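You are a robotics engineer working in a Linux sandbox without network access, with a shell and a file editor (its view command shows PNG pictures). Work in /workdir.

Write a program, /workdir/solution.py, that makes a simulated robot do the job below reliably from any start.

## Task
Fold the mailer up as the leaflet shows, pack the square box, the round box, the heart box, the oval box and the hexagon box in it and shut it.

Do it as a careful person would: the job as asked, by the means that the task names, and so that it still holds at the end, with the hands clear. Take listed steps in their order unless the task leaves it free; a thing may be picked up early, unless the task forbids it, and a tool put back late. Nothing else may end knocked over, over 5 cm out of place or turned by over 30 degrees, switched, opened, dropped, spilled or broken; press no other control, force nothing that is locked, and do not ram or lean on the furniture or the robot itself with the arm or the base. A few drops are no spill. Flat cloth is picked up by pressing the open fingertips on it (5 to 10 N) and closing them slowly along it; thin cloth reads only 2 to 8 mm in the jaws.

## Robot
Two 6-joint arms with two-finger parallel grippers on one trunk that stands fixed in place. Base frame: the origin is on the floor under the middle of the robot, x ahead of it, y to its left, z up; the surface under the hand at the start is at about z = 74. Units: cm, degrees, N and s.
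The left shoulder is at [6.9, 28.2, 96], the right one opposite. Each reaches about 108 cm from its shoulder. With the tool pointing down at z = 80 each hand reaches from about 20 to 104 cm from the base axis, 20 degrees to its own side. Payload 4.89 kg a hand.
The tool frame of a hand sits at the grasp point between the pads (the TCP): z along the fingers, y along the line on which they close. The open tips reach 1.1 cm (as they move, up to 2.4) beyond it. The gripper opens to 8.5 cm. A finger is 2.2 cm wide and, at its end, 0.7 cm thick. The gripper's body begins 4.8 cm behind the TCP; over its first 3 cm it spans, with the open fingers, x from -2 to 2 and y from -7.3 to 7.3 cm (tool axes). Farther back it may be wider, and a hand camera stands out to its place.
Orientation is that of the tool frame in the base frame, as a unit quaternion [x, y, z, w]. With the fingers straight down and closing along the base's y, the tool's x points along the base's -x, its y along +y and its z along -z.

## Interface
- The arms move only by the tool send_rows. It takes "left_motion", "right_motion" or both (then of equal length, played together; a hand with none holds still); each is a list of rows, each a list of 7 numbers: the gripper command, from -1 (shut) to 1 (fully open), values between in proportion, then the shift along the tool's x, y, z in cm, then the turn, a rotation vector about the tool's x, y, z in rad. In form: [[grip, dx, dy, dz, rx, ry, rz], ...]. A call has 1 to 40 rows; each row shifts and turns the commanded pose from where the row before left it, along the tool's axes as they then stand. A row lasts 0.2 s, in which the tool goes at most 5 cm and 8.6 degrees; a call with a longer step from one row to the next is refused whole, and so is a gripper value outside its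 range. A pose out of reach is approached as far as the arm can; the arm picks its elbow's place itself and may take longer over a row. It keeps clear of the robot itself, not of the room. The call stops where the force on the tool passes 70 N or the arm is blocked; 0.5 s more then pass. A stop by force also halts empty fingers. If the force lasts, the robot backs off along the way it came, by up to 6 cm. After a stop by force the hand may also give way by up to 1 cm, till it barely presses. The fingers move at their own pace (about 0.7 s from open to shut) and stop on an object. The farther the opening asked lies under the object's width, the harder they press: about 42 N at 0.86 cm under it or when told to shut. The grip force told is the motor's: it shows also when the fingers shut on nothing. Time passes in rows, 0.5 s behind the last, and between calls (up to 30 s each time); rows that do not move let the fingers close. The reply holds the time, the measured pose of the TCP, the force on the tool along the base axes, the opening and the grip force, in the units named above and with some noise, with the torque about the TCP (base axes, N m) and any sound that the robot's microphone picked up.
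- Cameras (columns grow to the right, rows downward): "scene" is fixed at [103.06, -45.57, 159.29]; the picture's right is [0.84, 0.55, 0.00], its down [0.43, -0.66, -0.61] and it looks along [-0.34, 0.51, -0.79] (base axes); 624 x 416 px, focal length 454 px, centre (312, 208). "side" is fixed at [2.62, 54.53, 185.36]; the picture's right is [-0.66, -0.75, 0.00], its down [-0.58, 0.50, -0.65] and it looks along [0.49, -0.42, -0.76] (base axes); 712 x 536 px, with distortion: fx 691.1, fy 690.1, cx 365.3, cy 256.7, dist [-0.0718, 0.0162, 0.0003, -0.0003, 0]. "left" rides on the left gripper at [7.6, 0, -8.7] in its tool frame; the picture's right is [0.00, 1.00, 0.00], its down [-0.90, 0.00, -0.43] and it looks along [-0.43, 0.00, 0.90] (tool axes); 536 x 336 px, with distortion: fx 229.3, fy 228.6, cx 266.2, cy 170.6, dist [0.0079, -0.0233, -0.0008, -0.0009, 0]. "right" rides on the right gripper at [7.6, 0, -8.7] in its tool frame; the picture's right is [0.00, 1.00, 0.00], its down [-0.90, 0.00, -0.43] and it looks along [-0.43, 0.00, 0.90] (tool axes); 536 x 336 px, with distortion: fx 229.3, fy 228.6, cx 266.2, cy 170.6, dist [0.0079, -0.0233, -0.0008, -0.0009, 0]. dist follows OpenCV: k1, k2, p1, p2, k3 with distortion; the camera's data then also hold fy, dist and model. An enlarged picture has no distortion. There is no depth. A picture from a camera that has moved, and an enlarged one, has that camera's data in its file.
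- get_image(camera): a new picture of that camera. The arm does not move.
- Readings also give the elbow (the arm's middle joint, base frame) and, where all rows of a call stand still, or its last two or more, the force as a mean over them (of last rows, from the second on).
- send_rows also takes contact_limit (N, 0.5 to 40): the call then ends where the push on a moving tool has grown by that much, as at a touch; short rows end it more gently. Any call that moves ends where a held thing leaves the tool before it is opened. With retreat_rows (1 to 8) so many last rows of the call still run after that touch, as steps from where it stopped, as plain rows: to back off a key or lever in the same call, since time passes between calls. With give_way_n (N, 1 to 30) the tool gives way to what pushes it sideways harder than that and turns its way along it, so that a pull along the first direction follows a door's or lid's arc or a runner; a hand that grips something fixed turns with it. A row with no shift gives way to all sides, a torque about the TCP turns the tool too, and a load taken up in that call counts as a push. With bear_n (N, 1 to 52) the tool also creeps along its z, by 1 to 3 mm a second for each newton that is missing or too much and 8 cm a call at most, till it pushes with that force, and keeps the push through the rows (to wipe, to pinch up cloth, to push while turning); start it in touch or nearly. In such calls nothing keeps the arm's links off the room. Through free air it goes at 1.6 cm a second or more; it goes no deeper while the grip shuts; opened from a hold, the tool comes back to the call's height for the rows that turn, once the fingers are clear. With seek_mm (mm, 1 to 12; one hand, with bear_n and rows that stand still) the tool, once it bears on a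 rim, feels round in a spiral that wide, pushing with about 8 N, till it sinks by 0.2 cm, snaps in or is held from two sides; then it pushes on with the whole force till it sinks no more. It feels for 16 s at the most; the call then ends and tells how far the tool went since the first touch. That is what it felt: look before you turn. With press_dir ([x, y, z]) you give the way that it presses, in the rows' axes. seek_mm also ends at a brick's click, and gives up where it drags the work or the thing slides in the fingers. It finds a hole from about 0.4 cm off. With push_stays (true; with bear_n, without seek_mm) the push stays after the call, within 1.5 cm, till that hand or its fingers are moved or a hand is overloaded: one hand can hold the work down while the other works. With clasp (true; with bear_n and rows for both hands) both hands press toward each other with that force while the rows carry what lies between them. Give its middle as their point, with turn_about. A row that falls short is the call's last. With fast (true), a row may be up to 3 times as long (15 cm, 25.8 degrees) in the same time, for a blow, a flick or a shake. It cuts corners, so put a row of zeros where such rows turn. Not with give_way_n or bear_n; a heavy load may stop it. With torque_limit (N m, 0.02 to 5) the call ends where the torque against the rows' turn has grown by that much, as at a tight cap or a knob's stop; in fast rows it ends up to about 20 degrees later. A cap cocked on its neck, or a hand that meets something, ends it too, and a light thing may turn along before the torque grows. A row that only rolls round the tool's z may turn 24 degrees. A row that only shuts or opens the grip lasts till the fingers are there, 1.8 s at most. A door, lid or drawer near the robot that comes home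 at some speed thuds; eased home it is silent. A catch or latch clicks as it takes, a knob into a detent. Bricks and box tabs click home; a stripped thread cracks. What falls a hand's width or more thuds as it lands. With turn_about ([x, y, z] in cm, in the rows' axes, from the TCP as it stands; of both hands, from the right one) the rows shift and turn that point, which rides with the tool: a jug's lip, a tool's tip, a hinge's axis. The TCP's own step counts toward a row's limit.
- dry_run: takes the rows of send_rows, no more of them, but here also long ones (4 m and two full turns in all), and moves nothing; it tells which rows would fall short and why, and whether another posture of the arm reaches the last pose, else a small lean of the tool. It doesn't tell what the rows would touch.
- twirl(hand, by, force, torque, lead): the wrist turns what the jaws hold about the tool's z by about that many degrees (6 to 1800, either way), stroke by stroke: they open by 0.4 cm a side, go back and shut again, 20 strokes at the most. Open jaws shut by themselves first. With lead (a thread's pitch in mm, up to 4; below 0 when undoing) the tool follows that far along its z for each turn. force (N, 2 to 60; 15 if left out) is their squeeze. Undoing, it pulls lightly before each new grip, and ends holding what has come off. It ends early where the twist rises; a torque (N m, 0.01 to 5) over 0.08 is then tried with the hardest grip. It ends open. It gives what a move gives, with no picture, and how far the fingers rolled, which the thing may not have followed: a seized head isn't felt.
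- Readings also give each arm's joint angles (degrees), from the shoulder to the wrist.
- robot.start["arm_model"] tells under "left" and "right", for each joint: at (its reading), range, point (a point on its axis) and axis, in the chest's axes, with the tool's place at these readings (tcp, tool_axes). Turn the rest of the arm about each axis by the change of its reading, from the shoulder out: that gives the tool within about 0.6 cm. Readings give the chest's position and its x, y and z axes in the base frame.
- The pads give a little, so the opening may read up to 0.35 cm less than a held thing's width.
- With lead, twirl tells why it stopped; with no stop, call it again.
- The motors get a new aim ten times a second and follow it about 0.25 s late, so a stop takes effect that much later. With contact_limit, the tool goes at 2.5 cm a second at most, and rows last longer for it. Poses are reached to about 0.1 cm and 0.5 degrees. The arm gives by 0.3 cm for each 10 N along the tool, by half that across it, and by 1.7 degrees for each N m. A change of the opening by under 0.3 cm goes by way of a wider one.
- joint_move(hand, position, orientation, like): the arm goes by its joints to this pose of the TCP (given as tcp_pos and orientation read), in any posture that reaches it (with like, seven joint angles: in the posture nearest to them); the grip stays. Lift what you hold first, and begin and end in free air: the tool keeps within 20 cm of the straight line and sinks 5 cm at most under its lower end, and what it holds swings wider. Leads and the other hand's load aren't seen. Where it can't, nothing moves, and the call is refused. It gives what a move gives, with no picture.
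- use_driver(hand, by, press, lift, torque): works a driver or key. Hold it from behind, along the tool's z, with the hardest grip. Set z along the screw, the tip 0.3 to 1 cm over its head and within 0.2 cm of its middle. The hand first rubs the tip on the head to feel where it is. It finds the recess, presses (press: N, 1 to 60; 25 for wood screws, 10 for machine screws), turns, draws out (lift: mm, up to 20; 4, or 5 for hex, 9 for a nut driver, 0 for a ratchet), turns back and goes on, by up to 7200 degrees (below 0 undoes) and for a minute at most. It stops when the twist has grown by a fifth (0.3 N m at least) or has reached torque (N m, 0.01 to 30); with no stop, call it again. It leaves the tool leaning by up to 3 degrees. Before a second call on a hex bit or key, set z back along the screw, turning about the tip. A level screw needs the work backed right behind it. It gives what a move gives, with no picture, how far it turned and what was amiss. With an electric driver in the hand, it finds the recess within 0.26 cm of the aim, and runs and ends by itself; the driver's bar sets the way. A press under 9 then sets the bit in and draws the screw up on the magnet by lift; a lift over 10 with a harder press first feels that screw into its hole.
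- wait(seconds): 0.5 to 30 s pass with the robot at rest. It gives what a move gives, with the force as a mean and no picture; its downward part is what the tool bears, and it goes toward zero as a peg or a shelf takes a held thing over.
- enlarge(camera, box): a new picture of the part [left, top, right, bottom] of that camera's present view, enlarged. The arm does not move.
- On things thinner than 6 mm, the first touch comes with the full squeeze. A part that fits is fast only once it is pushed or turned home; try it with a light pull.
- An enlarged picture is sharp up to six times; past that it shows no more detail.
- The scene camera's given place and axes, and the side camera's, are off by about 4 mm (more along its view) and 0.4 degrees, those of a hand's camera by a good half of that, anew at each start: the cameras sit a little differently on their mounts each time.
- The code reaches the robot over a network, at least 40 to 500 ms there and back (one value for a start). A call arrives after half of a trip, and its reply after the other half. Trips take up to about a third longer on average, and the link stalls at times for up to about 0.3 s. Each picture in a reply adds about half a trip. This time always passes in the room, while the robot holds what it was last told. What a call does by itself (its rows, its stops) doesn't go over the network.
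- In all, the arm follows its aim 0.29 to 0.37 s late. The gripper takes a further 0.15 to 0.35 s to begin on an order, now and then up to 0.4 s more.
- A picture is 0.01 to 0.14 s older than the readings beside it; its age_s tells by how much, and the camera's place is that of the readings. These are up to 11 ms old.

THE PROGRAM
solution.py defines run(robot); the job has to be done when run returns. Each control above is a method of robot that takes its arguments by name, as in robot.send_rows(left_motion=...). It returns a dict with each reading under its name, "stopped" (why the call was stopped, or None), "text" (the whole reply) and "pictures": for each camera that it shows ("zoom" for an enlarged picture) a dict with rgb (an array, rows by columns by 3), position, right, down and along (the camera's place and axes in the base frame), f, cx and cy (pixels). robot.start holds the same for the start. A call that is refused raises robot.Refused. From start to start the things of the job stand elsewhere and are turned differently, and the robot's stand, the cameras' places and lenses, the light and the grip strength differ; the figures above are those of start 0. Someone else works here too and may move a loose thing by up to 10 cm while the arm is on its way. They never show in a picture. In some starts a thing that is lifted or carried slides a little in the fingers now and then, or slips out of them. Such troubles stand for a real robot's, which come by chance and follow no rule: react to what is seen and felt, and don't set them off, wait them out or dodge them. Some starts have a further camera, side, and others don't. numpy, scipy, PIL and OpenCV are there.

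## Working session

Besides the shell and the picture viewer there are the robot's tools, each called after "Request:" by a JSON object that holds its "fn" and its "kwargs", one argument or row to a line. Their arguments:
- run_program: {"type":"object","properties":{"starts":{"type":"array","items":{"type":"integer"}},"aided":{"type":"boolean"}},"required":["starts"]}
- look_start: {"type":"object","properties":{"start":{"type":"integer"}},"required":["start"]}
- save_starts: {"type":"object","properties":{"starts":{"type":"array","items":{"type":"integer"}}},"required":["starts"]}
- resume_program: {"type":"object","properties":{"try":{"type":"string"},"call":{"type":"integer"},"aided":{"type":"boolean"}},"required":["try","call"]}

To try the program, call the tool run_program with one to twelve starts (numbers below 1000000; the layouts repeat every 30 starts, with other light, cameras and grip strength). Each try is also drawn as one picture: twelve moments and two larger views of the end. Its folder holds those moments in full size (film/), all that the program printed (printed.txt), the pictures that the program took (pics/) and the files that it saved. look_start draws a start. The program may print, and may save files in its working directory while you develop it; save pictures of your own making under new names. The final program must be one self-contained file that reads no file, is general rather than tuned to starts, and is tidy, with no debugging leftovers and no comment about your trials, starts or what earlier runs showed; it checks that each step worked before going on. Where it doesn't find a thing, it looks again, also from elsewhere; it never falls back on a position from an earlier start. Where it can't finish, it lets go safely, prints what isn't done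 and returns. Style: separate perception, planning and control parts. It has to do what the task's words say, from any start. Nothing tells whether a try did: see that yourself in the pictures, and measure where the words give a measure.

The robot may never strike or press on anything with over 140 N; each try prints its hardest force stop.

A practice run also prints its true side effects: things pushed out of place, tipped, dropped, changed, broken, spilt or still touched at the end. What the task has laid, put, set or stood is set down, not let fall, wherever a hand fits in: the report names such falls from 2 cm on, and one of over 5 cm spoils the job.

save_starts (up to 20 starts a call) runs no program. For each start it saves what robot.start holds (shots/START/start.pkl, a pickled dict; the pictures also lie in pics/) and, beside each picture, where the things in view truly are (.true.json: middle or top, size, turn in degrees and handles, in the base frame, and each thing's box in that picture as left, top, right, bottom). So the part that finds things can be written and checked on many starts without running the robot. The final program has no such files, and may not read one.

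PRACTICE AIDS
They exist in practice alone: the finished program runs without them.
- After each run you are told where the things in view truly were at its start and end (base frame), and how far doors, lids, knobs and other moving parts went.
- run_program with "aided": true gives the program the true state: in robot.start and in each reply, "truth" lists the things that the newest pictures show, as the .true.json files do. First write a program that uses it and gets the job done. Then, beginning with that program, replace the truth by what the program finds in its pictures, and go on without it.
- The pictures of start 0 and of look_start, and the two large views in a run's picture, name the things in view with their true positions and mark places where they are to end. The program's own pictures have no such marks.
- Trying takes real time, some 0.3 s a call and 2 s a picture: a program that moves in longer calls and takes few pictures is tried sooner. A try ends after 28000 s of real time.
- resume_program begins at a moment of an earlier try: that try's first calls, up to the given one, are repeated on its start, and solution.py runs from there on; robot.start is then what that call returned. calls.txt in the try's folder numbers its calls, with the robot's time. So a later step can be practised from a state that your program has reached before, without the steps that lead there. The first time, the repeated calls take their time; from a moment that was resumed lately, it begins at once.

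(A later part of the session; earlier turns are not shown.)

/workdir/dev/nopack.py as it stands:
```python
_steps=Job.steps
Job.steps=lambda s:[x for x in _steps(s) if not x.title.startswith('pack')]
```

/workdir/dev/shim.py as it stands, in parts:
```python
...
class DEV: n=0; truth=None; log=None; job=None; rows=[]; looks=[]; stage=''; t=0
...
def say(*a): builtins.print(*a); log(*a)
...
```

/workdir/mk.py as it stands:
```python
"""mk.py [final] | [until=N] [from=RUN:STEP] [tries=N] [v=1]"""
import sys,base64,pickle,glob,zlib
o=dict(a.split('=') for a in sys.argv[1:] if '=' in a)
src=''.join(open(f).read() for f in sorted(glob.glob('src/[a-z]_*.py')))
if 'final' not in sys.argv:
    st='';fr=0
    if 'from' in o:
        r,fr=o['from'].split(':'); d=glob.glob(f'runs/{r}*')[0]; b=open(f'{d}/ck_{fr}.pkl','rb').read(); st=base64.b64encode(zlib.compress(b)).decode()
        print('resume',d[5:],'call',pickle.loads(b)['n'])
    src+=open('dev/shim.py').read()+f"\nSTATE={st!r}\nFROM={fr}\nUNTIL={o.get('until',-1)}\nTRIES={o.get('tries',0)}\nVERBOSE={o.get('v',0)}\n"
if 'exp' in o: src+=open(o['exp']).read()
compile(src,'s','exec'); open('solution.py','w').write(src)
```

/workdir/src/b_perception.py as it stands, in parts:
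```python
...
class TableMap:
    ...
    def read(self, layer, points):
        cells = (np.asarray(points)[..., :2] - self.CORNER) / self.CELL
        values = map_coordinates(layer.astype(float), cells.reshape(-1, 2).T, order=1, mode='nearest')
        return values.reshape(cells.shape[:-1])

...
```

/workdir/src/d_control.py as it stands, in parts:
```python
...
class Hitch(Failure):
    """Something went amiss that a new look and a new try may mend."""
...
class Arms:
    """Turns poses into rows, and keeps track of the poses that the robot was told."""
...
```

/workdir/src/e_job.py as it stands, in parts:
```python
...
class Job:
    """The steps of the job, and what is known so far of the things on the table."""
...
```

Request:
{"fn": "run_program", "kwargs": {
  "starts": [57,11,19,28,16],
  "aided": true
}}

```text
start 57: the program ran to its end; ended at 496 s after 214 calls; force stops 0; side effects: none; picture: runs/077_start57/film.png
truly, at the start (base frame, cm): mailer middle [81.1, -6.4, 74.1], turned 0.0 degrees; square box middle [73.6, -33.3, 75.5], turned 23.0 degrees; mailer inside top [81.1, -6.2, 74.3], turned 0.0 degrees; round box middle [92.9, 29.2, 75.5], turned -178.0 degrees; heart box middle [85.3, -40.7, 75.3], turned 73.0 degrees; oval box middle [67.3, 27.4, 75.4], turned -159.0 degrees; hexagon box middle [91.7, -29.5, 75.5], turned -127.0 degrees; mailer inner wall middle [81.2, -20.3, 74.1], turned to 0.0 degrees (shut 90.0, open 0.0); mailer left front ear middle [70.0, -15.8, 74.1], turned to -0.0 degrees (shut 90.0, open 0.0); mailer wall top middle [81.2, -18.0, 74.1], turned to -0.0 degrees (shut 90.0, open 0.0); mailer left lid wing middle [70.8, 11.8, 74.1], turned to 0.0 degrees (shut 90.0, open 0.0);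 mailer front wall middle [81.2, -15.6, 74.1], turned to -0.0 degrees (shut 90.0, open 0.0); mailer left back ear middle [69.9, 2.7, 74.1], turned to 0.0 degrees (shut 90.0, open 0.0); mailer left side middle [69.9, -6.4, 74.1], turned to 0.0 degrees (shut 90.0, open 0.0); mailer right front ear middle [92.4, -15.7, 74.1], turned to -0.0 degrees (shut 90.0, open 0.0); mailer lid middle [81.1, 11.5, 74.1], turned to 0.0 degrees (shut 90.0, open 0.0)
truly, at the end (base frame, cm): mailer middle [68.7, -8.4, 74.2], turned -1.0 degrees; square box middle [73.6, -33.3, 75.5], turned 23.0 degrees; mailer inside top [68.7, -8.3, 74.3], turned -1.0 degrees; round box middle [92.9, 29.2, 75.5], turned -178.0 degrees; heart box middle [85.3, -40.7, 75.3], turned 73.0 degrees; oval box middle [67.3, 27.4, 75.4], turned -159.0 degrees; hexagon box middle [91.7, -29.5, 75.5], turned -127.0 degrees; mailer wall top middle [68.6, -15.3, 78.2], turned to 95.2 degrees (shut 90.0, open 0.0); mailer left front ear middle [62.0, -15.2, 76.2], turned to 89.5 degrees (shut 90.0, open 0.0); mailer left side middle [59.5, -8.3, 76.2], turned to 89.8 degrees (shut 90.0, open 0.0); mailer inner wall middle [68.6, -14.9, 76.2], turned to 85.2 degrees (shut 90.0, open 0.0); mailer front wall middle [68.6, -15.6, 76.2], turned to 89.3 degrees (shut 90.0, open 0.0); mailer left lid wing middle [58.6, 9.9, 74.2], turned to -0.0 degrees (shut 90.0, open 0.0); mailer lid middle [68.9, 9.5, 74.2], turned to 0.0 degrees (shut 90.0, open 0.0); mailer left back ear middle [61.9, -1.1, 76.2], turned to 78.7 degrees (shut 90.0, open 0.0); mailer lid flap middle [68.9, 17.8, 74.2], turned to 0.0 degrees (shut 90.0, open 0.0)
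truly, parts that move: mailer inner wall turns from 90 (shut) to 0 (open) degrees: 0 at the start, -0.1 to 109 on the way, 85.2 at the end; mailer left front ear turns from 90 (shut) to 0 (open) degrees: -0 at the start, -36.8 to 143.1 on the way, 89.5 at the end; mailer wall top turns from 90 (shut) to 0 (open) degrees: -0 at the start, -0 to 97.8 on the way, 95.2 at the end; mailer left lid wing turns from 90 (shut) to 0 (open) degrees: 0 at the start, 0 to 0 on the way, -0 at the end; mailer front wall turns from 90 (shut) to 0 (open) degrees: -0 at the start, -0 to 90.9 on the way, 89.3 at the end; mailer left back ear turns from 90 (shut) to 0 (open) degrees: 0 at the start, -36.7 to 137.8 on the way, 78.7 at the end; mailer left side turns from 90 (shut) to 0 (open) degrees: 0 at the start, -1 to 148.5 on the way, 89.8 at the end; mailer right front ear turns from 90 (shut) to 0 (open) degrees: -0 at the start, -43 to 138 on the way, 89.5 at the end
0 find the things: call 24 t=48 fw=0 iw=0 l=0 lf=0 lfe=0 llw=0 ls=0 wt=0 dM=[-0.04 -0.14] -0.3
1 raise the sides: call 69 t=159 fw=0 iw=0 l=0 lf=0 lfe=-17 ls=88 rfe=-20 rs=89 wt=0 dM=[ 0.01 -0.13] 0.0
2 fold the ears in: call 105 t=258 fw=0 iw=0 l=0 lf=0 lfe=82 ls=84 rfe=79 rs=82 wt=0 dM=[-0.02 -0.14] 0.1
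  !! [154] fold the front wall over: TEST reroll
  !! [177] fold the front wall over: TEST reroll
3 fold the front wall over: call 214 t=496 fw=89 iw=85 l=0 lbe=79 lf=0 lfe=90 llw=0 ls=90 wt=95 dM=[ 0.05 -0.06] -0.4
cpu 36 t 496.1

start 11: the program ran to its end; ended at 593 s after 256 calls; force stops 0; side effects: none; picture: runs/077_start11/film.png
truly, at the start (base frame, cm): mailer middle [83.5, -13.7, 74.1], turned 0.0 degrees; square box middle [70.2, -34.0, 75.5], turned 63.0 degrees; mailer inside top [83.5, -13.5, 74.3], turned 0.0 degrees; round box middle [80.1, 23.0, 75.5], turned -124.0 degrees; heart box middle [75.9, -43.6, 75.3], turned -152.0 degrees; oval box middle [69.3, 7.9, 75.4], turned -110.0 degrees; hexagon box middle [85.7, -35.8, 75.5], turned 1.0 degrees; mailer left lid wing middle [73.3, 4.6, 74.1], turned to 0.0 degrees (shut 90.0, open 0.0); mailer left front ear middle [72.3, -23.0, 74.1], turned to -0.0 degrees (shut 90.0, open 0.0); mailer left back ear middle [72.3, -4.5, 74.1], turned to 0.0 degrees (shut 90.0, open 0.0); mailer lid flap middle [83.6, 12.5, 74.1], turned to 0.0 degrees (shut 90.0, open 0.0); mailer left side middle [72.3, -13.6, 74.1], turned to 0.0 degrees (shut 90.0, open 0.0); mailer lid middle [83.5, 4.3, 74.1], turned to 0.0 degrees (shut 90.0, open 0.0); mailer inner wall middle [83.4, -27.6, 74.1], turned to 0.0 degrees (shut 90.0, open 0.0); mailer wall top middle [83.5, -25.3, 74.1], turned to -0.0 degrees (shut 90.0, open 0.0); mailer front wall middle [83.5, -22.9, 74.1], turned to -0.0 degrees (shut 90.0, open 0.0)
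truly, at the end (base frame, cm): mailer middle [73.7, -8.8, 74.2], turned 0.0 degrees; square box middle [70.2, -34.0, 75.5], turned 63.0 degrees; mailer inside top [73.7, -8.6, 74.3], turned 0.0 degrees; round box middle [83.4, 26.5, 75.5], turned -120.0 degrees; heart box middle [75.9, -43.6, 75.3], turned -152.0 degrees; oval box middle [70.0, 28.0, 75.4], turned -94.0 degrees; hexagon box middle [85.7, -35.8, 75.5], turned 1.0 degrees; mailer wall top middle [73.7, -15.6, 78.2], turned to 93.4 degrees (shut 90.0, open 0.0); mailer left front ear middle [67.1, -15.6, 76.2], turned to 89.5 degrees (shut 90.0, open 0.0); mailer left side middle [64.5, -8.8, 76.2], turned to 89.8 degrees (shut 90.0, open 0.0); mailer inner wall middle [73.7, -15.3, 76.2], turned to 85.6 degrees (shut 90.0, open 0.0); mailer front wall middle [73.7, -16.0, 76.2], turned to 89.3 degrees (shut 90.0, open 0.0); mailer left lid wing middle [63.4, 9.4, 74.2], turned to 0.0 degrees (shut 90.0, open 0.0); mailer lid middle [73.6, 9.1, 74.2], turned to 0.0 degrees (shut 90.0, open 0.0); mailer lid flap middle [73.6, 17.4, 74.2], turned to 0.0 degrees (shut 90.0, open 0.0); mailer left back ear middle [66.8, -1.4, 76.2], turned to 75.2 degrees (shut 90.0, open 0.0)
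truly, parts that move: mailer left lid wing turns from 90 (shut) to 0 (open) degrees: 0 at the start, 0 to 0 on the way, 0 at the end; mailer left front ear turns from 90 (shut) to 0 (open) degrees: -0 at the start, -27.7 to 136.3 on the way, 89.5 at the end; mailer left back ear turns from 90 (shut) to 0 (open) degrees: 0 at the start, -27.7 to 131.8 on the way, 75.2 at the end; mailer lid flap turns from 90 (shut) to 0 (open) degrees: 0 at the start, 0 to 0 on the way, 0 at the end; mailer left side turns from 90 (shut) to 0 (open) degrees: 0 at the start, 0 to 145.9 on the way, 89.8 at the end; mailer lid turns from 90 (shut) to 0 (open) degrees: 0 at the start, -0.3 to 0 on the way, 0 at the end; mailer inner wall turns from 90 (shut) to 0 (open) degrees: 0 at the start, -0.1 to 123.8 on the way, 85.6 at the end; mailer wall top turns from 90 (shut) to 0 (open) degrees: -0 at the start, -0 to 95.3 on the way, 93.4 at the end
0 find the things: call 24 t=50 fw=0 iw=0 lf=0 lfe=0 ls=0 wt=0 dM=[-0.02 -0.15] 0.2
1 raise the sides: call 99 t=225 fw=0 iw=0 l=0 lf=0 lfe=-12 ls=86 rfe=-13 rs=87 wt=0 dM=[-0.04 -0.12] 0.4
2 fold the ears in: call 134 t=326 fw=0 iw=0 l=0 lf=0 lfe=78 ls=84 rfe=82 rs=79 wt=0 dM=[-0.04 -0.08] 0.5
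  !! [181] fold the front wall over: TEST reroll
  !! [211] fold the front wall over: TEST reroll
3 fold the front wall over: call 256 t=592 fw=89 iw=86 l=0 lbe=75 lf=0 lfe=90 llw=0 ls=90 wt=93 dM=[ 0.02 -0.08] -0.1
cpu 39 t 592.2

start 19: the program ran to its end; ended at 600 s after 254 calls; force stops 0; side effects: none; picture: runs/077_start19/film.png
truly, at the start (base frame, cm): mailer middle [77.2, -10.8, 74.1], turned -5.0 degrees; square box middle [71.2, -37.0, 75.5], turned -166.0 degrees; mailer inside top [77.2, -10.6, 74.3], turned -5.0 degrees; round box middle [85.2, 21.4, 75.5], turned -106.0 degrees; heart box middle [92.7, -37.0, 75.3], turned -83.0 degrees; oval box middle [65.6, 19.9, 75.4], turned -72.0 degrees; hexagon box middle [103.0, -36.0, 75.5], turned -12.0 degrees; mailer left lid wing middle [68.6, 8.2, 74.1], turned to 0.0 degrees (shut 90.0, open 0.0); mailer lid flap middle [79.5, 15.3, 74.1], turned to 0.0 degrees (shut 90.0, open 0.0); mailer lid middle [78.8, 7.1, 74.1], turned to 0.0 degrees (shut 90.0, open 0.0); mailer left back ear middle [66.9, -0.7, 74.1], turned to 0.0 degrees (shut 90.0, open 0.0); mailer back wall middle [78.0, -1.6, 74.1], turned to -0.0 degrees (shut 90.0, open 0.0); mailer left front ear middle [65.3, -19.2, 74.1], turned to -0.0 degrees (shut 90.0, open 0.0); mailer right lid wing middle [89.0, 6.4, 74.1], turned to 0.0 degrees (shut 90.0, open 0.0); mailer inner wall middle [76.0, -24.7, 74.1], turned to 0.0 degrees (shut 90.0, open 0.0); mailer left side middle [66.1, -9.8, 74.1], turned to 0.0 degrees (shut 90.0, open 0.0)
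truly, at the end (base frame, cm): mailer middle [68.9, -8.4, 74.2], turned -2.0 degrees; square box middle [71.2, -37.0, 75.5], turned -166.0 degrees; mailer inside top [68.9, -8.2, 74.3], turned -2.0 degrees; round box middle [82.0, 26.6, 75.5], turned -103.0 degrees; heart box middle [92.7, -37.0, 75.3], turned -83.0 degrees; oval box middle [65.5, 28.0, 75.4], turned -65.0 degrees; hexagon box middle [103.0, -36.0, 75.5], turned -12.0 degrees; mailer wall top middle [68.7, -15.2, 78.2], turned to 95.2 degrees (shut 90.0, open 0.0); mailer left front ear middle [62.1, -15.0, 76.2], turned to 89.5 degrees (shut 90.0, open 0.0); mailer left side middle [59.8, -8.0, 76.2], turned to 89.8 degrees (shut 90.0, open 0.0); mailer inner wall middle [68.7, -14.9, 76.2], turned to 85.3 degrees (shut 90.0, open 0.0); mailer front wall middle [68.7, -15.6, 76.2], turned to 89.4 degrees (shut 90.0, open 0.0); mailer left lid wing middle [59.4, 10.2, 74.2], turned to 0.0 degrees (shut 90.0, open 0.0); mailer lid middle [69.6, 9.5, 74.1], turned to 0.0 degrees (shut 90.0, open 0.0); mailer lid flap middle [69.9, 17.8, 74.1], turned to -0.0 degrees (shut 90.0, open 0.0); mailer left back ear middle [62.4, -0.9, 76.2], turned to 79.3 degrees (shut 90.0, open 0.0)
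truly, parts that move: mailer left lid wing turns from 90 (shut) to 0 (open) degrees: 0 at the start, 0 to 0 on the way, 0 at the end; mailer lid flap turns from 90 (shut) to 0 (open) degrees: 0 at the start, 0 to 0 on the way, -0 at the end; mailer lid turns from 90 (shut) to 0 (open) degrees: 0 at the start, -0.3 to 0 on the way, 0 at the end; mailer left back ear turns from 90 (shut) to 0 (open) degrees: 0 at the start, -28 to 138.7 on the way, 79.3 at the end; mailer back wall turns from 90 (shut) to 0 (open) degrees: -0 at the start, -0 to 0.3 on the way, 0.2 at the end; mailer left front ear turns from 90 (shut) to 0 (open) degrees: -0 at the start, -28 to 139.8 on the way, 89.5 at the end; mailer right lid wing turns from 90 (shut) to 0 (open) degrees: 0 at the start, 0 to 0 on the way, 0 at the end; mailer inner wall turns from 90 (shut) to 0 (open) degrees: 0 at the start, -0.2 to 124.6 on the way, 85.3 at the end
0 find the things: call 24 t=52 fw=0 iw=0 lf=0 lfe=0 llw=0 ls=0 rfe=0 wt=0 dM=[ 0.01 -0.04] -0.1
1 raise the sides: call 96 t=222 fw=0 iw=0 l=0 lf=0 lfe=-13 ls=87 rfe=-13 rs=87 wt=0 dM=[ 0.02 -0.04] 0.3
2 fold the ears in: call 130 t=326 fw=0 iw=0 l=0 lf=0 lfe=80 ls=84 rfe=78 rs=83 wt=0 dM=[0.07 0.01] 0.5
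  !! [179] fold the front wall over: TEST reroll
  !! [209] fold the front wall over: TEST reroll
3 fold the front wall over: call 254 t=600 fw=89 iw=85 l=0 lbe=79 lf=0 lfe=90 llw=0 ls=90 wt=95 dM=[ 0.06 -0.01] 0.4
cpu 39 t 599.7

start 28: the program ran to its end; ended at 617 s after 236 calls; force stops 0; side effects: none; picture: runs/077_start28/film.png
truly, at the start (base frame, cm): mailer middle [76.3, -9.1, 74.1], turned -3.0 degrees; square box middle [94.3, -28.0, 75.5], turned 176.0 degrees; mailer inside top [76.3, -9.0, 74.3], turned -3.0 degrees; round box middle [74.5, 26.4, 75.5], turned -62.0 degrees; heart box middle [66.6, -35.6, 75.3], turned -25.0 degrees; oval box middle [85.4, 27.7, 75.4], turned -170.0 degrees; hexagon box middle [75.6, -40.0, 75.5], turned -43.0 degrees; mailer left lid wing middle [67.0, 9.6, 74.1], turned to 0.0 degrees (shut 90.0, open 0.0); mailer inner wall middle [75.5, -23.1, 74.1], turned to 0.0 degrees (shut 90.0, open 0.0); mailer wall top middle [75.6, -20.7, 74.1], turned to -0.0 degrees (shut 90.0, open 0.0); mailer front wall middle [75.8, -18.3, 74.1], turned to -0.0 degrees (shut 90.0, open 0.0); mailer left back ear middle [65.6, 0.6, 74.1], turned to 0.0 degrees (shut 90.0, open 0.0); mailer left front ear middle [64.6, -17.9, 74.1], turned to -0.0 degrees (shut 90.0, open 0.0); mailer lid flap middle [77.7, 17.0, 74.1], turned to 0.0 degrees (shut 90.0, open 0.0); mailer lid middle [77.2, 8.8, 74.1], turned to 0.0 degrees (shut 90.0, open 0.0); mailer right front ear middle [86.9, -19.1, 74.1], turned to -0.0 degrees (shut 90.0, open 0.0)
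truly, at the end (base frame, cm): mailer middle [68.9, -8.9, 74.2], turned 0.0 degrees; square box middle [94.3, -28.0, 75.5], turned 176.0 degrees; mailer inside top [68.9, -8.7, 74.3], turned 0.0 degrees; round box middle [74.5, 26.4, 75.5], turned -62.0 degrees; heart box middle [66.6, -35.6, 75.3], turned -25.0 degrees; oval box middle [85.4, 27.7, 75.4], turned -170.0 degrees; hexagon box middle [75.6, -40.0, 75.5], turned -43.0 degrees; mailer wall top middle [68.9, -15.7, 78.2], turned to 95.2 degrees (shut 90.0, open 0.0); mailer left front ear middle [62.3, -15.7, 76.2], turned to 89.5 degrees (shut 90.0, open 0.0); mailer left side middle [59.7, -8.9, 76.2], turned to 89.8 degrees (shut 90.0, open 0.0); mailer inner wall middle [68.9, -15.4, 76.2], turned to 85.4 degrees (shut 90.0, open 0.0); mailer front wall middle [68.9, -16.0, 76.2], turned to 89.4 degrees (shut 90.0, open 0.0); mailer left lid wing middle [58.7, 9.3, 74.2], turned to 0.0 degrees (shut 90.0, open 0.0); mailer lid middle [68.9, 9.1, 74.2], turned to 0.0 degrees (shut 90.0, open 0.0); mailer left back ear middle [62.0, -1.7, 76.2], turned to 81.4 degrees (shut 90.0, open 0.0); mailer lid flap middle [68.9, 17.3, 74.1], turned to 0.0 degrees (shut 90.0, open 0.0)
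truly, parts that move: mailer left lid wing turns from 90 (shut) to 0 (open) degrees: 0 at the start, 0 to 0.1 on the way, 0 at the end; mailer inner wall turns from 90 (shut) to 0 (open) degrees: 0 at the start, -0.4 to 123.2 on the way, 85.4 at the end; mailer wall top turns from 90 (shut) to 0 (open) degrees: -0 at the start, -0 to 95.3 on the way, 95.2 at the end; mailer front wall turns from 90 (shut) to 0 (open) degrees: -0 at the start, -0.1 to 90.8 on the way, 89.4 at the end; mailer left back ear turns from 90 (shut) to 0 (open) degrees: 0 at the start, -38.4 to 141.9 on the way, 81.4 at the end; mailer left front ear turns from 90 (shut) to 0 (open) degrees: -0 at the start, -38.4 to 139.9 on the way, 89.5 at the end; mailer lid flap turns from 90 (shut) to 0 (open) degrees: 0 at the start, 0 to 0 on the way, 0 at the end; mailer lid turns from 90 (shut) to 0 (open) degrees: 0 at the start, -0.2 to 0 on the way, 0 at the end
0 find the things: call 24 t=56 fw=0 iw=0 l=0 lf=0 lfe=0 llw=0 ls=0 rfe=0 wt=0 dM=[0.07 0.01] 0.1
1 raise the sides: call 79 t=204 fw=0 iw=0 l=0 lf=0 lfe=-18 ls=88 rfe=-13 rs=87 wt=0 dM=[ 0.06 -0.04] 0.2
2 fold the ears in: call 113 t=315 fw=0 iw=0 l=0 lf=0 lfe=81 ls=84 rfe=79 rs=81 wt=0 dM=[0.06 0.  ] 0.2
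  !! [160] fold the front wall over: TEST reroll
  !! [191] fold the front wall over: TEST reroll
3 fold the front wall over: call 236 t=615 fw=89 iw=85 l=0 lbe=81 lf=0 lfe=90 llw=0 ls=90 wt=95 dM=[ 0.07 -0.05] 0.0
cpu 37 t 615.4

start 16: the program ran to its end; ended at 561 s after 239 calls; force stops 0; side effects: none; picture: runs/077_start16/film.png
truly, at the start (base frame, cm): mailer middle [81.2, -5.4, 74.1], turned -10.0 degrees; square box middle [88.2, -37.4, 75.5], turned -96.0 degrees; mailer inside top [81.2, -5.3, 74.3], turned -10.0 degrees; round box middle [87.5, 28.0, 75.5], turned -117.0 degrees; heart box middle [72.4, -37.5, 75.3], turned 54.0 degrees; oval box middle [99.0, 23.8, 75.4], turned -123.0 degrees; hexagon box middle [83.5, -26.8, 75.5], turned 95.0 degrees; mailer left front ear middle [68.5, -12.8, 74.1], turned to -0.0 degrees (shut 90.0, open 0.0); mailer inner wall middle [78.8, -19.2, 74.1], turned to 0.0 degrees (shut 90.0, open 0.0); mailer wall top middle [79.2, -16.9, 74.1], turned to -0.0 degrees (shut 90.0, open 0.0); mailer front wall middle [79.6, -14.5, 74.1], turned to -0.0 degrees (shut 90.0, open 0.0); mailer left side middle [70.1, -3.5, 74.1], turned to 0.0 degrees (shut 90.0, open 0.0)
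truly, at the end (base frame, cm): mailer middle [69.3, -9.0, 74.2], turned -2.0 degrees; square box middle [88.2, -37.4, 75.5], turned -96.0 degrees; mailer inside top [69.3, -8.8, 74.3], turned -2.0 degrees; round box middle [87.5, 28.0, 75.5], turned -117.0 degrees; heart box middle [72.4, -37.5, 75.3], turned 54.0 degrees; oval box middle [99.0, 23.8, 75.4], turned -123.0 degrees; hexagon box middle [80.6, -32.0, 75.5], turned 92.0 degrees; mailer wall top middle [69.1, -15.8, 78.2], turned to 95.2 degrees (shut 90.0, open 0.0); mailer left front ear middle [62.5, -15.7, 76.2], turned to 89.5 degrees (shut 90.0, open 0.0); mailer left side middle [60.2, -8.7, 76.2], turned to 89.8 degrees (shut 90.0, open 0.0); mailer inner wall middle [69.1, -15.5, 76.2], turned to 85.3 degrees (shut 90.0, open 0.0); mailer front wall middle [69.1, -16.2, 76.2], turned to 89.4 degrees (shut 90.0, open 0.0); mailer left lid wing middle [59.6, 9.5, 74.2], turned to 0.0 degrees (shut 90.0, open 0.0); mailer lid middle [69.8, 8.9, 74.2], turned to 0.1 degrees (shut 90.0, open 0.0); mailer lid flap middle [70.0, 17.2, 74.1], turned to -0.0 degrees (shut 90.0, open 0.0); mailer left back ear middle [62.6, -1.5, 76.2], turned to 78.9 degrees (shut 90.0, open 0.0)
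truly, parts that move: mailer left front ear turns from 90 (shut) to 0 (open) degrees: -0 at the start, -41.2 to 141.1 on the way, 89.5 at the end; mailer inner wall turns from 90 (shut) to 0 (open) degrees: 0 at the start, -0.2 to 121.7 on the way, 85.3 at the end; mailer wall top turns from 90 (shut) to 0 (open) degrees: -0 at the start, -0 to 95.4 on the way, 95.2 at the end; mailer front wall turns from 90 (shut) to 0 (open) degrees: -0 at the start, -0.1 to 90.7 on the way, 89.4 at the end; mailer left side turns from 90 (shut) to 0 (open) degrees: 0 at the start, 0 to 149.5 on the way, 89.8 at the end; mailer left lid wing turns from 90 (shut) to 0 (open) degrees: 0 at the start, 0 to 0 on the way, 0 at the end; mailer lid flap turns from 90 (shut) to 0 (open) degrees: 0 at the start, 0 to 0 on the way, -0 at the end; mailer left back ear turns from 90 (shut) to 0 (open) degrees: 0 at the start, -41.2 to 138 on the way, 78.9 at the end
0 find the things: call 24 t=50 fw=0 iw=0 l=0 lf=0 lfe=0 llw=0 wt=0 dM=[ 0.05 -0.05] -0.1
1 raise the sides: call 85 t=195 fw=0 iw=0 l=0 lf=0 lfe=-20 ls=88 rfe=-21 rs=89 wt=0 dM=[ 0.03 -0.01] 0.2
2 fold the ears in: call 118 t=292 fw=0 iw=0 l=0 lf=0 lfe=81 ls=84 rfe=80 rs=82 wt=0 dM=[ 0.02 -0.02] 0.2
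  !! [165] fold the front wall over: TEST reroll
  !! [195] fold the front wall over: TEST reroll
3 fold the front wall over: call 239 t=560 fw=89 iw=85 l=0 lbe=79 lf=0 lfe=90 llw=0 ls=90 wt=95 dM=[ 0.04 -0.03] -0.4
cpu 36 t 560.5
```

```bash
cd /workdir && for s in 57 11 19 28 16; do echo == $s; grep -E " r(3[5-9]|40) p=\[-5\.[0-9]+ +-[56]" runs/077_start$s/log.txt | cut -c1-95; grep "'front wall'" runs/077_start$s/log.txt | cut -c1-150; done; git status 2>/dev/null | head -1; grep -n "_askew\|catch" src/*.py
```

```text
== 57
[146] 357 r37 p=[-5.63 -5.78  4.55] e=[-0.13 -0.13 -0.06] F=[-2.3  2.   7.2] o=3.71/4 a=[ 0.1 -
[171] 411 r37 p=[-5.43 -5.68  4.62] e=[ 0.07 -0.03  0.01] F=[-0.99 -1.6   1.  ] o=3.43/1 a=[-0.
[194] 461 r37 p=[-5.44 -5.7   4.63] e=[ 0.06 -0.05  0.02] F=[ 0.  -0.4 -0.6] o=3.48/0 a=[-0.2 -
   FIT [159, 160] q=0.96 [68.42 -8.3  -0.35] d=[ 0.03 -0.02  0.09] {'front wall': 88} | fw=89 iw=100 l=0 lf=0 lfe=90 llw=0 ls=90 rfe=90 wt=78 dM=[ 0.0
   FIT [182, 183] q=0.93 [68.33 -8.19 -0.4 ] d=[ 0.06 -0.01  0.18] {'front wall': 87} | fw=89 iw=98 l=0 lbe=79 lf=0 lfe=90 llw=0 ls=90 wt=81 dM=[ 0.07
   FIT [213, 214] q=0.96 [68.65 -8.34 -0.57] d=[ 0.18 -0.01  0.52] {'front wall': 87} | fw=89 iw=85 l=0 lbe=79 lf=0 lfe=90 llw=0 ls=90 wt=95 dM=[ 0.05
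== 11
[173] 425 r37 p=[-5.42 -5.68  5.15] e=[ 0.08 -0.03  0.54] F=[-0.33  3.8  10.6 ] o=3.67/5 a=[ 0.
[204] 491 r37 p=[-5.7  -5.74  4.53] e=[-0.2  -0.09 -0.08] F=[ 1.  -0.7  2.7] o=3.39/1 a=[ 0.  -
[234] 554 r37 p=[-5.58 -5.75  4.91] e=[-0.08 -0.1   0.3 ] F=[ 2.15 -3.33  2.9 ] o=3.47/3 a=[ 0.
   FIT [186, 187] q=0.98 [73.35 -8.56  0.09] d=[0.01 0.13 0.05] {'front wall': 48} | fw=51 iw=70 l=0 lf=0 lfe=84 llw=0 ls=86 rfe=84 wt=29 dM=[ 0.15 -0
   FIT [216, 217] q=0.99 [73.49 -8.63  0.62] d=[-0.03  0.11 -0.07] {'front wall': 48} | fw=52 iw=71 l=0 lbe=75 lf=0 lfe=84 llw=0 ls=86 wt=31 dM=[ 0.01
   FIT [255, 256] q=0.97 [73.68 -8.72  0.15] d=[ 0.01 -0.05  0.03] {'front wall': 88} | fw=89 iw=86 l=0 lbe=75 lf=0 lfe=90 llw=0 ls=90 wt=93 dM=[ 0.02
== 19
[170] 429 r37 p=[-5.56 -5.72  5.14] e=[-0.06 -0.07  0.53] F=[-4.57  1.6  13.7 ] o=3.88/8 a=[-0.
[201] 494 r37 p=[-5.4  -5.75  4.78] e=[ 0.1  -0.1   0.17] F=[-0.12 -2.31  4.2 ] o=3.44/1 a=[ 0.
[232] 559 r37 p=[-5.42 -5.76  4.72] e=[ 0.08 -0.11  0.11] F=[-0.98 -0.53  1.9 ] o=3.46/0 a=[-0.
   FIT [184, 185] q=0.95 [68.61 -8.19 -2.22] d=[0.   0.11 0.02] {'front wall': 46} | fw=51 iw=70 l=0 lf=0 lfe=84 llw=0 ls=87 rfe=84 wt=29 dM=[-0.01 -0
   FIT [214, 215] q=0.93 [68.56 -8.19 -2.11] d=[-0.01  0.1  -0.05] {'front wall': 48} | fw=52 iw=71 l=0 lbe=79 lf=0 lfe=85 llw=0 ls=87 wt=31 dM=[ 0.04
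   FIT [253, 254] q=0.92 [68.84 -8.39 -2.37] d=[ 0.02 -0.05  0.08] {'front wall': 87} | fw=89 iw=85 l=0 lbe=79 lf=0 lfe=90 llw=0 ls=90 wt=95 dM=[ 0.06
== 28
[152] 426 r37 p=[-5.46 -5.77  4.76] e=[ 0.04 -0.12  0.15] F=[-3.64  1.92  8.5 ] o=3.81/4 a=[ 0.
[183] 500 r37 p=[-5.53 -5.83  4.76] e=[-0.03 -0.18  0.15] F=[ 1.71 -0.99  0.8 ] o=3.42/1 a=[-0.
[213] 570 r37 p=[-5.45 -5.79  4.61] e=[ 0.05 -0.14 -0.  ] F=[-0.5 -0.5  0.9] o=3.43/1 a=[ 0.  -
   FIT [165, 166] q=0.96 [68.24 -8.69 -0.74] d=[-0.    0.06  0.  ] {'front wall': 50} | fw=51 iw=69 l=0 lf=0 lfe=85 llw=0 ls=87 rfe=85 wt=30 dM=[ 0.16
   FIT [196, 197] q=0.97 [68.28 -8.77 -0.24] d=[-0.    0.04 -0.  ] {'front wall': 50} | fw=52 iw=71 l=0 lbe=82 lf=0 lfe=85 llw=0 ls=88 wt=32 dM=[ 0.12
   FIT [235, 236] q=0.93 [68.83 -8.85 -0.01] d=[ 0.02 -0.    0.07] {'front wall': 87} | fw=89 iw=85 l=0 lbe=81 lf=0 lfe=90 llw=0 ls=90 wt=95 dM=[ 0.07
== 16
[156] 389 r37 p=[-5.48 -5.7   4.83] e=[ 0.02 -0.05  0.22] F=[-0.59 -0.51  7.2 ] o=3.83/4 a=[ 0.
[188] 458 r37 p=[-5.32 -5.65  4.95] e=[0.18 0.   0.34] F=[ 0.43 -2.19  3.1 ] o=3.48/2 a=[ 0.1 -
[218] 522 r37 p=[-5.54 -5.62  4.78] e=[-0.04  0.03  0.17] F=[ 0.84 -3.39  3.3 ] o=3.52/2 a=[ 0.
   FIT [170, 171] q=0.95 [68.97 -9.05 -0.9 ] d=[-0.    0.08 -0.  ] {'front wall': 50} | fw=51 iw=66 l=0 lf=0 lfe=85 llw=0 ls=88 rfe=85 wt=35 dM=[ 0.13
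   FIT [200, 201] q=0.87 [68.86 -8.97 -1.07] d=[-0.01  0.05 -0.02] {'front wall': 50} | fw=52 iw=70 l=0 lbe=79 lf=0 lfe=85 llw=0 ls=88 wt=35 dM=[ 0.14
   FIT [238, 239] q=0.99 [69.26 -8.97 -1.63] d=[ 0.01 -0.06  0.04] {'front wall': 87} | fw=89 iw=85 l=0 lbe=79 lf=0 lfe=90 llw=0 ls=90 wt=95 dM=[ 0.04
src/d_control.py:87:            if hand in late or self._askew(hand):
src/d_control.py:93:    def _askew(self, hand):
src/e_job.py:332:        catch = 4.2 if self.angles['inner wall'] < 50 else 3.3      # a wall that has sprung back stands lower
src/e_job.py:334:        hand.move(astride(-14, catch, 45, 3.4))
src/e_job.py:336:            (-10, catch, 45), (-7.5, 3.7, 45), (-7.4, 3.4, 30), (-7.35, 3, 15), (-7.35, 2.3, 0))],
```

```bash
cd /workdir && python3 - <<'E'
open('dev/reshut.py','w').write(open('dev/nopack.py').read()+'''
_shut=Job.shut_lid
def shut(s):
    _shut(s)
    if s.attempt<1: raise Hitch('TEST reshut')
Job.shut_lid=shut
_ask=Arms._askew
def ask(s,h):
    r=_ask(s,h)
    if r: say('  askew',DEV.n,h)
    return r
Arms._askew=ask
''')
E
python3 mk.py v=1 exp=dev/reshut.py
```

```text
(no output)
```

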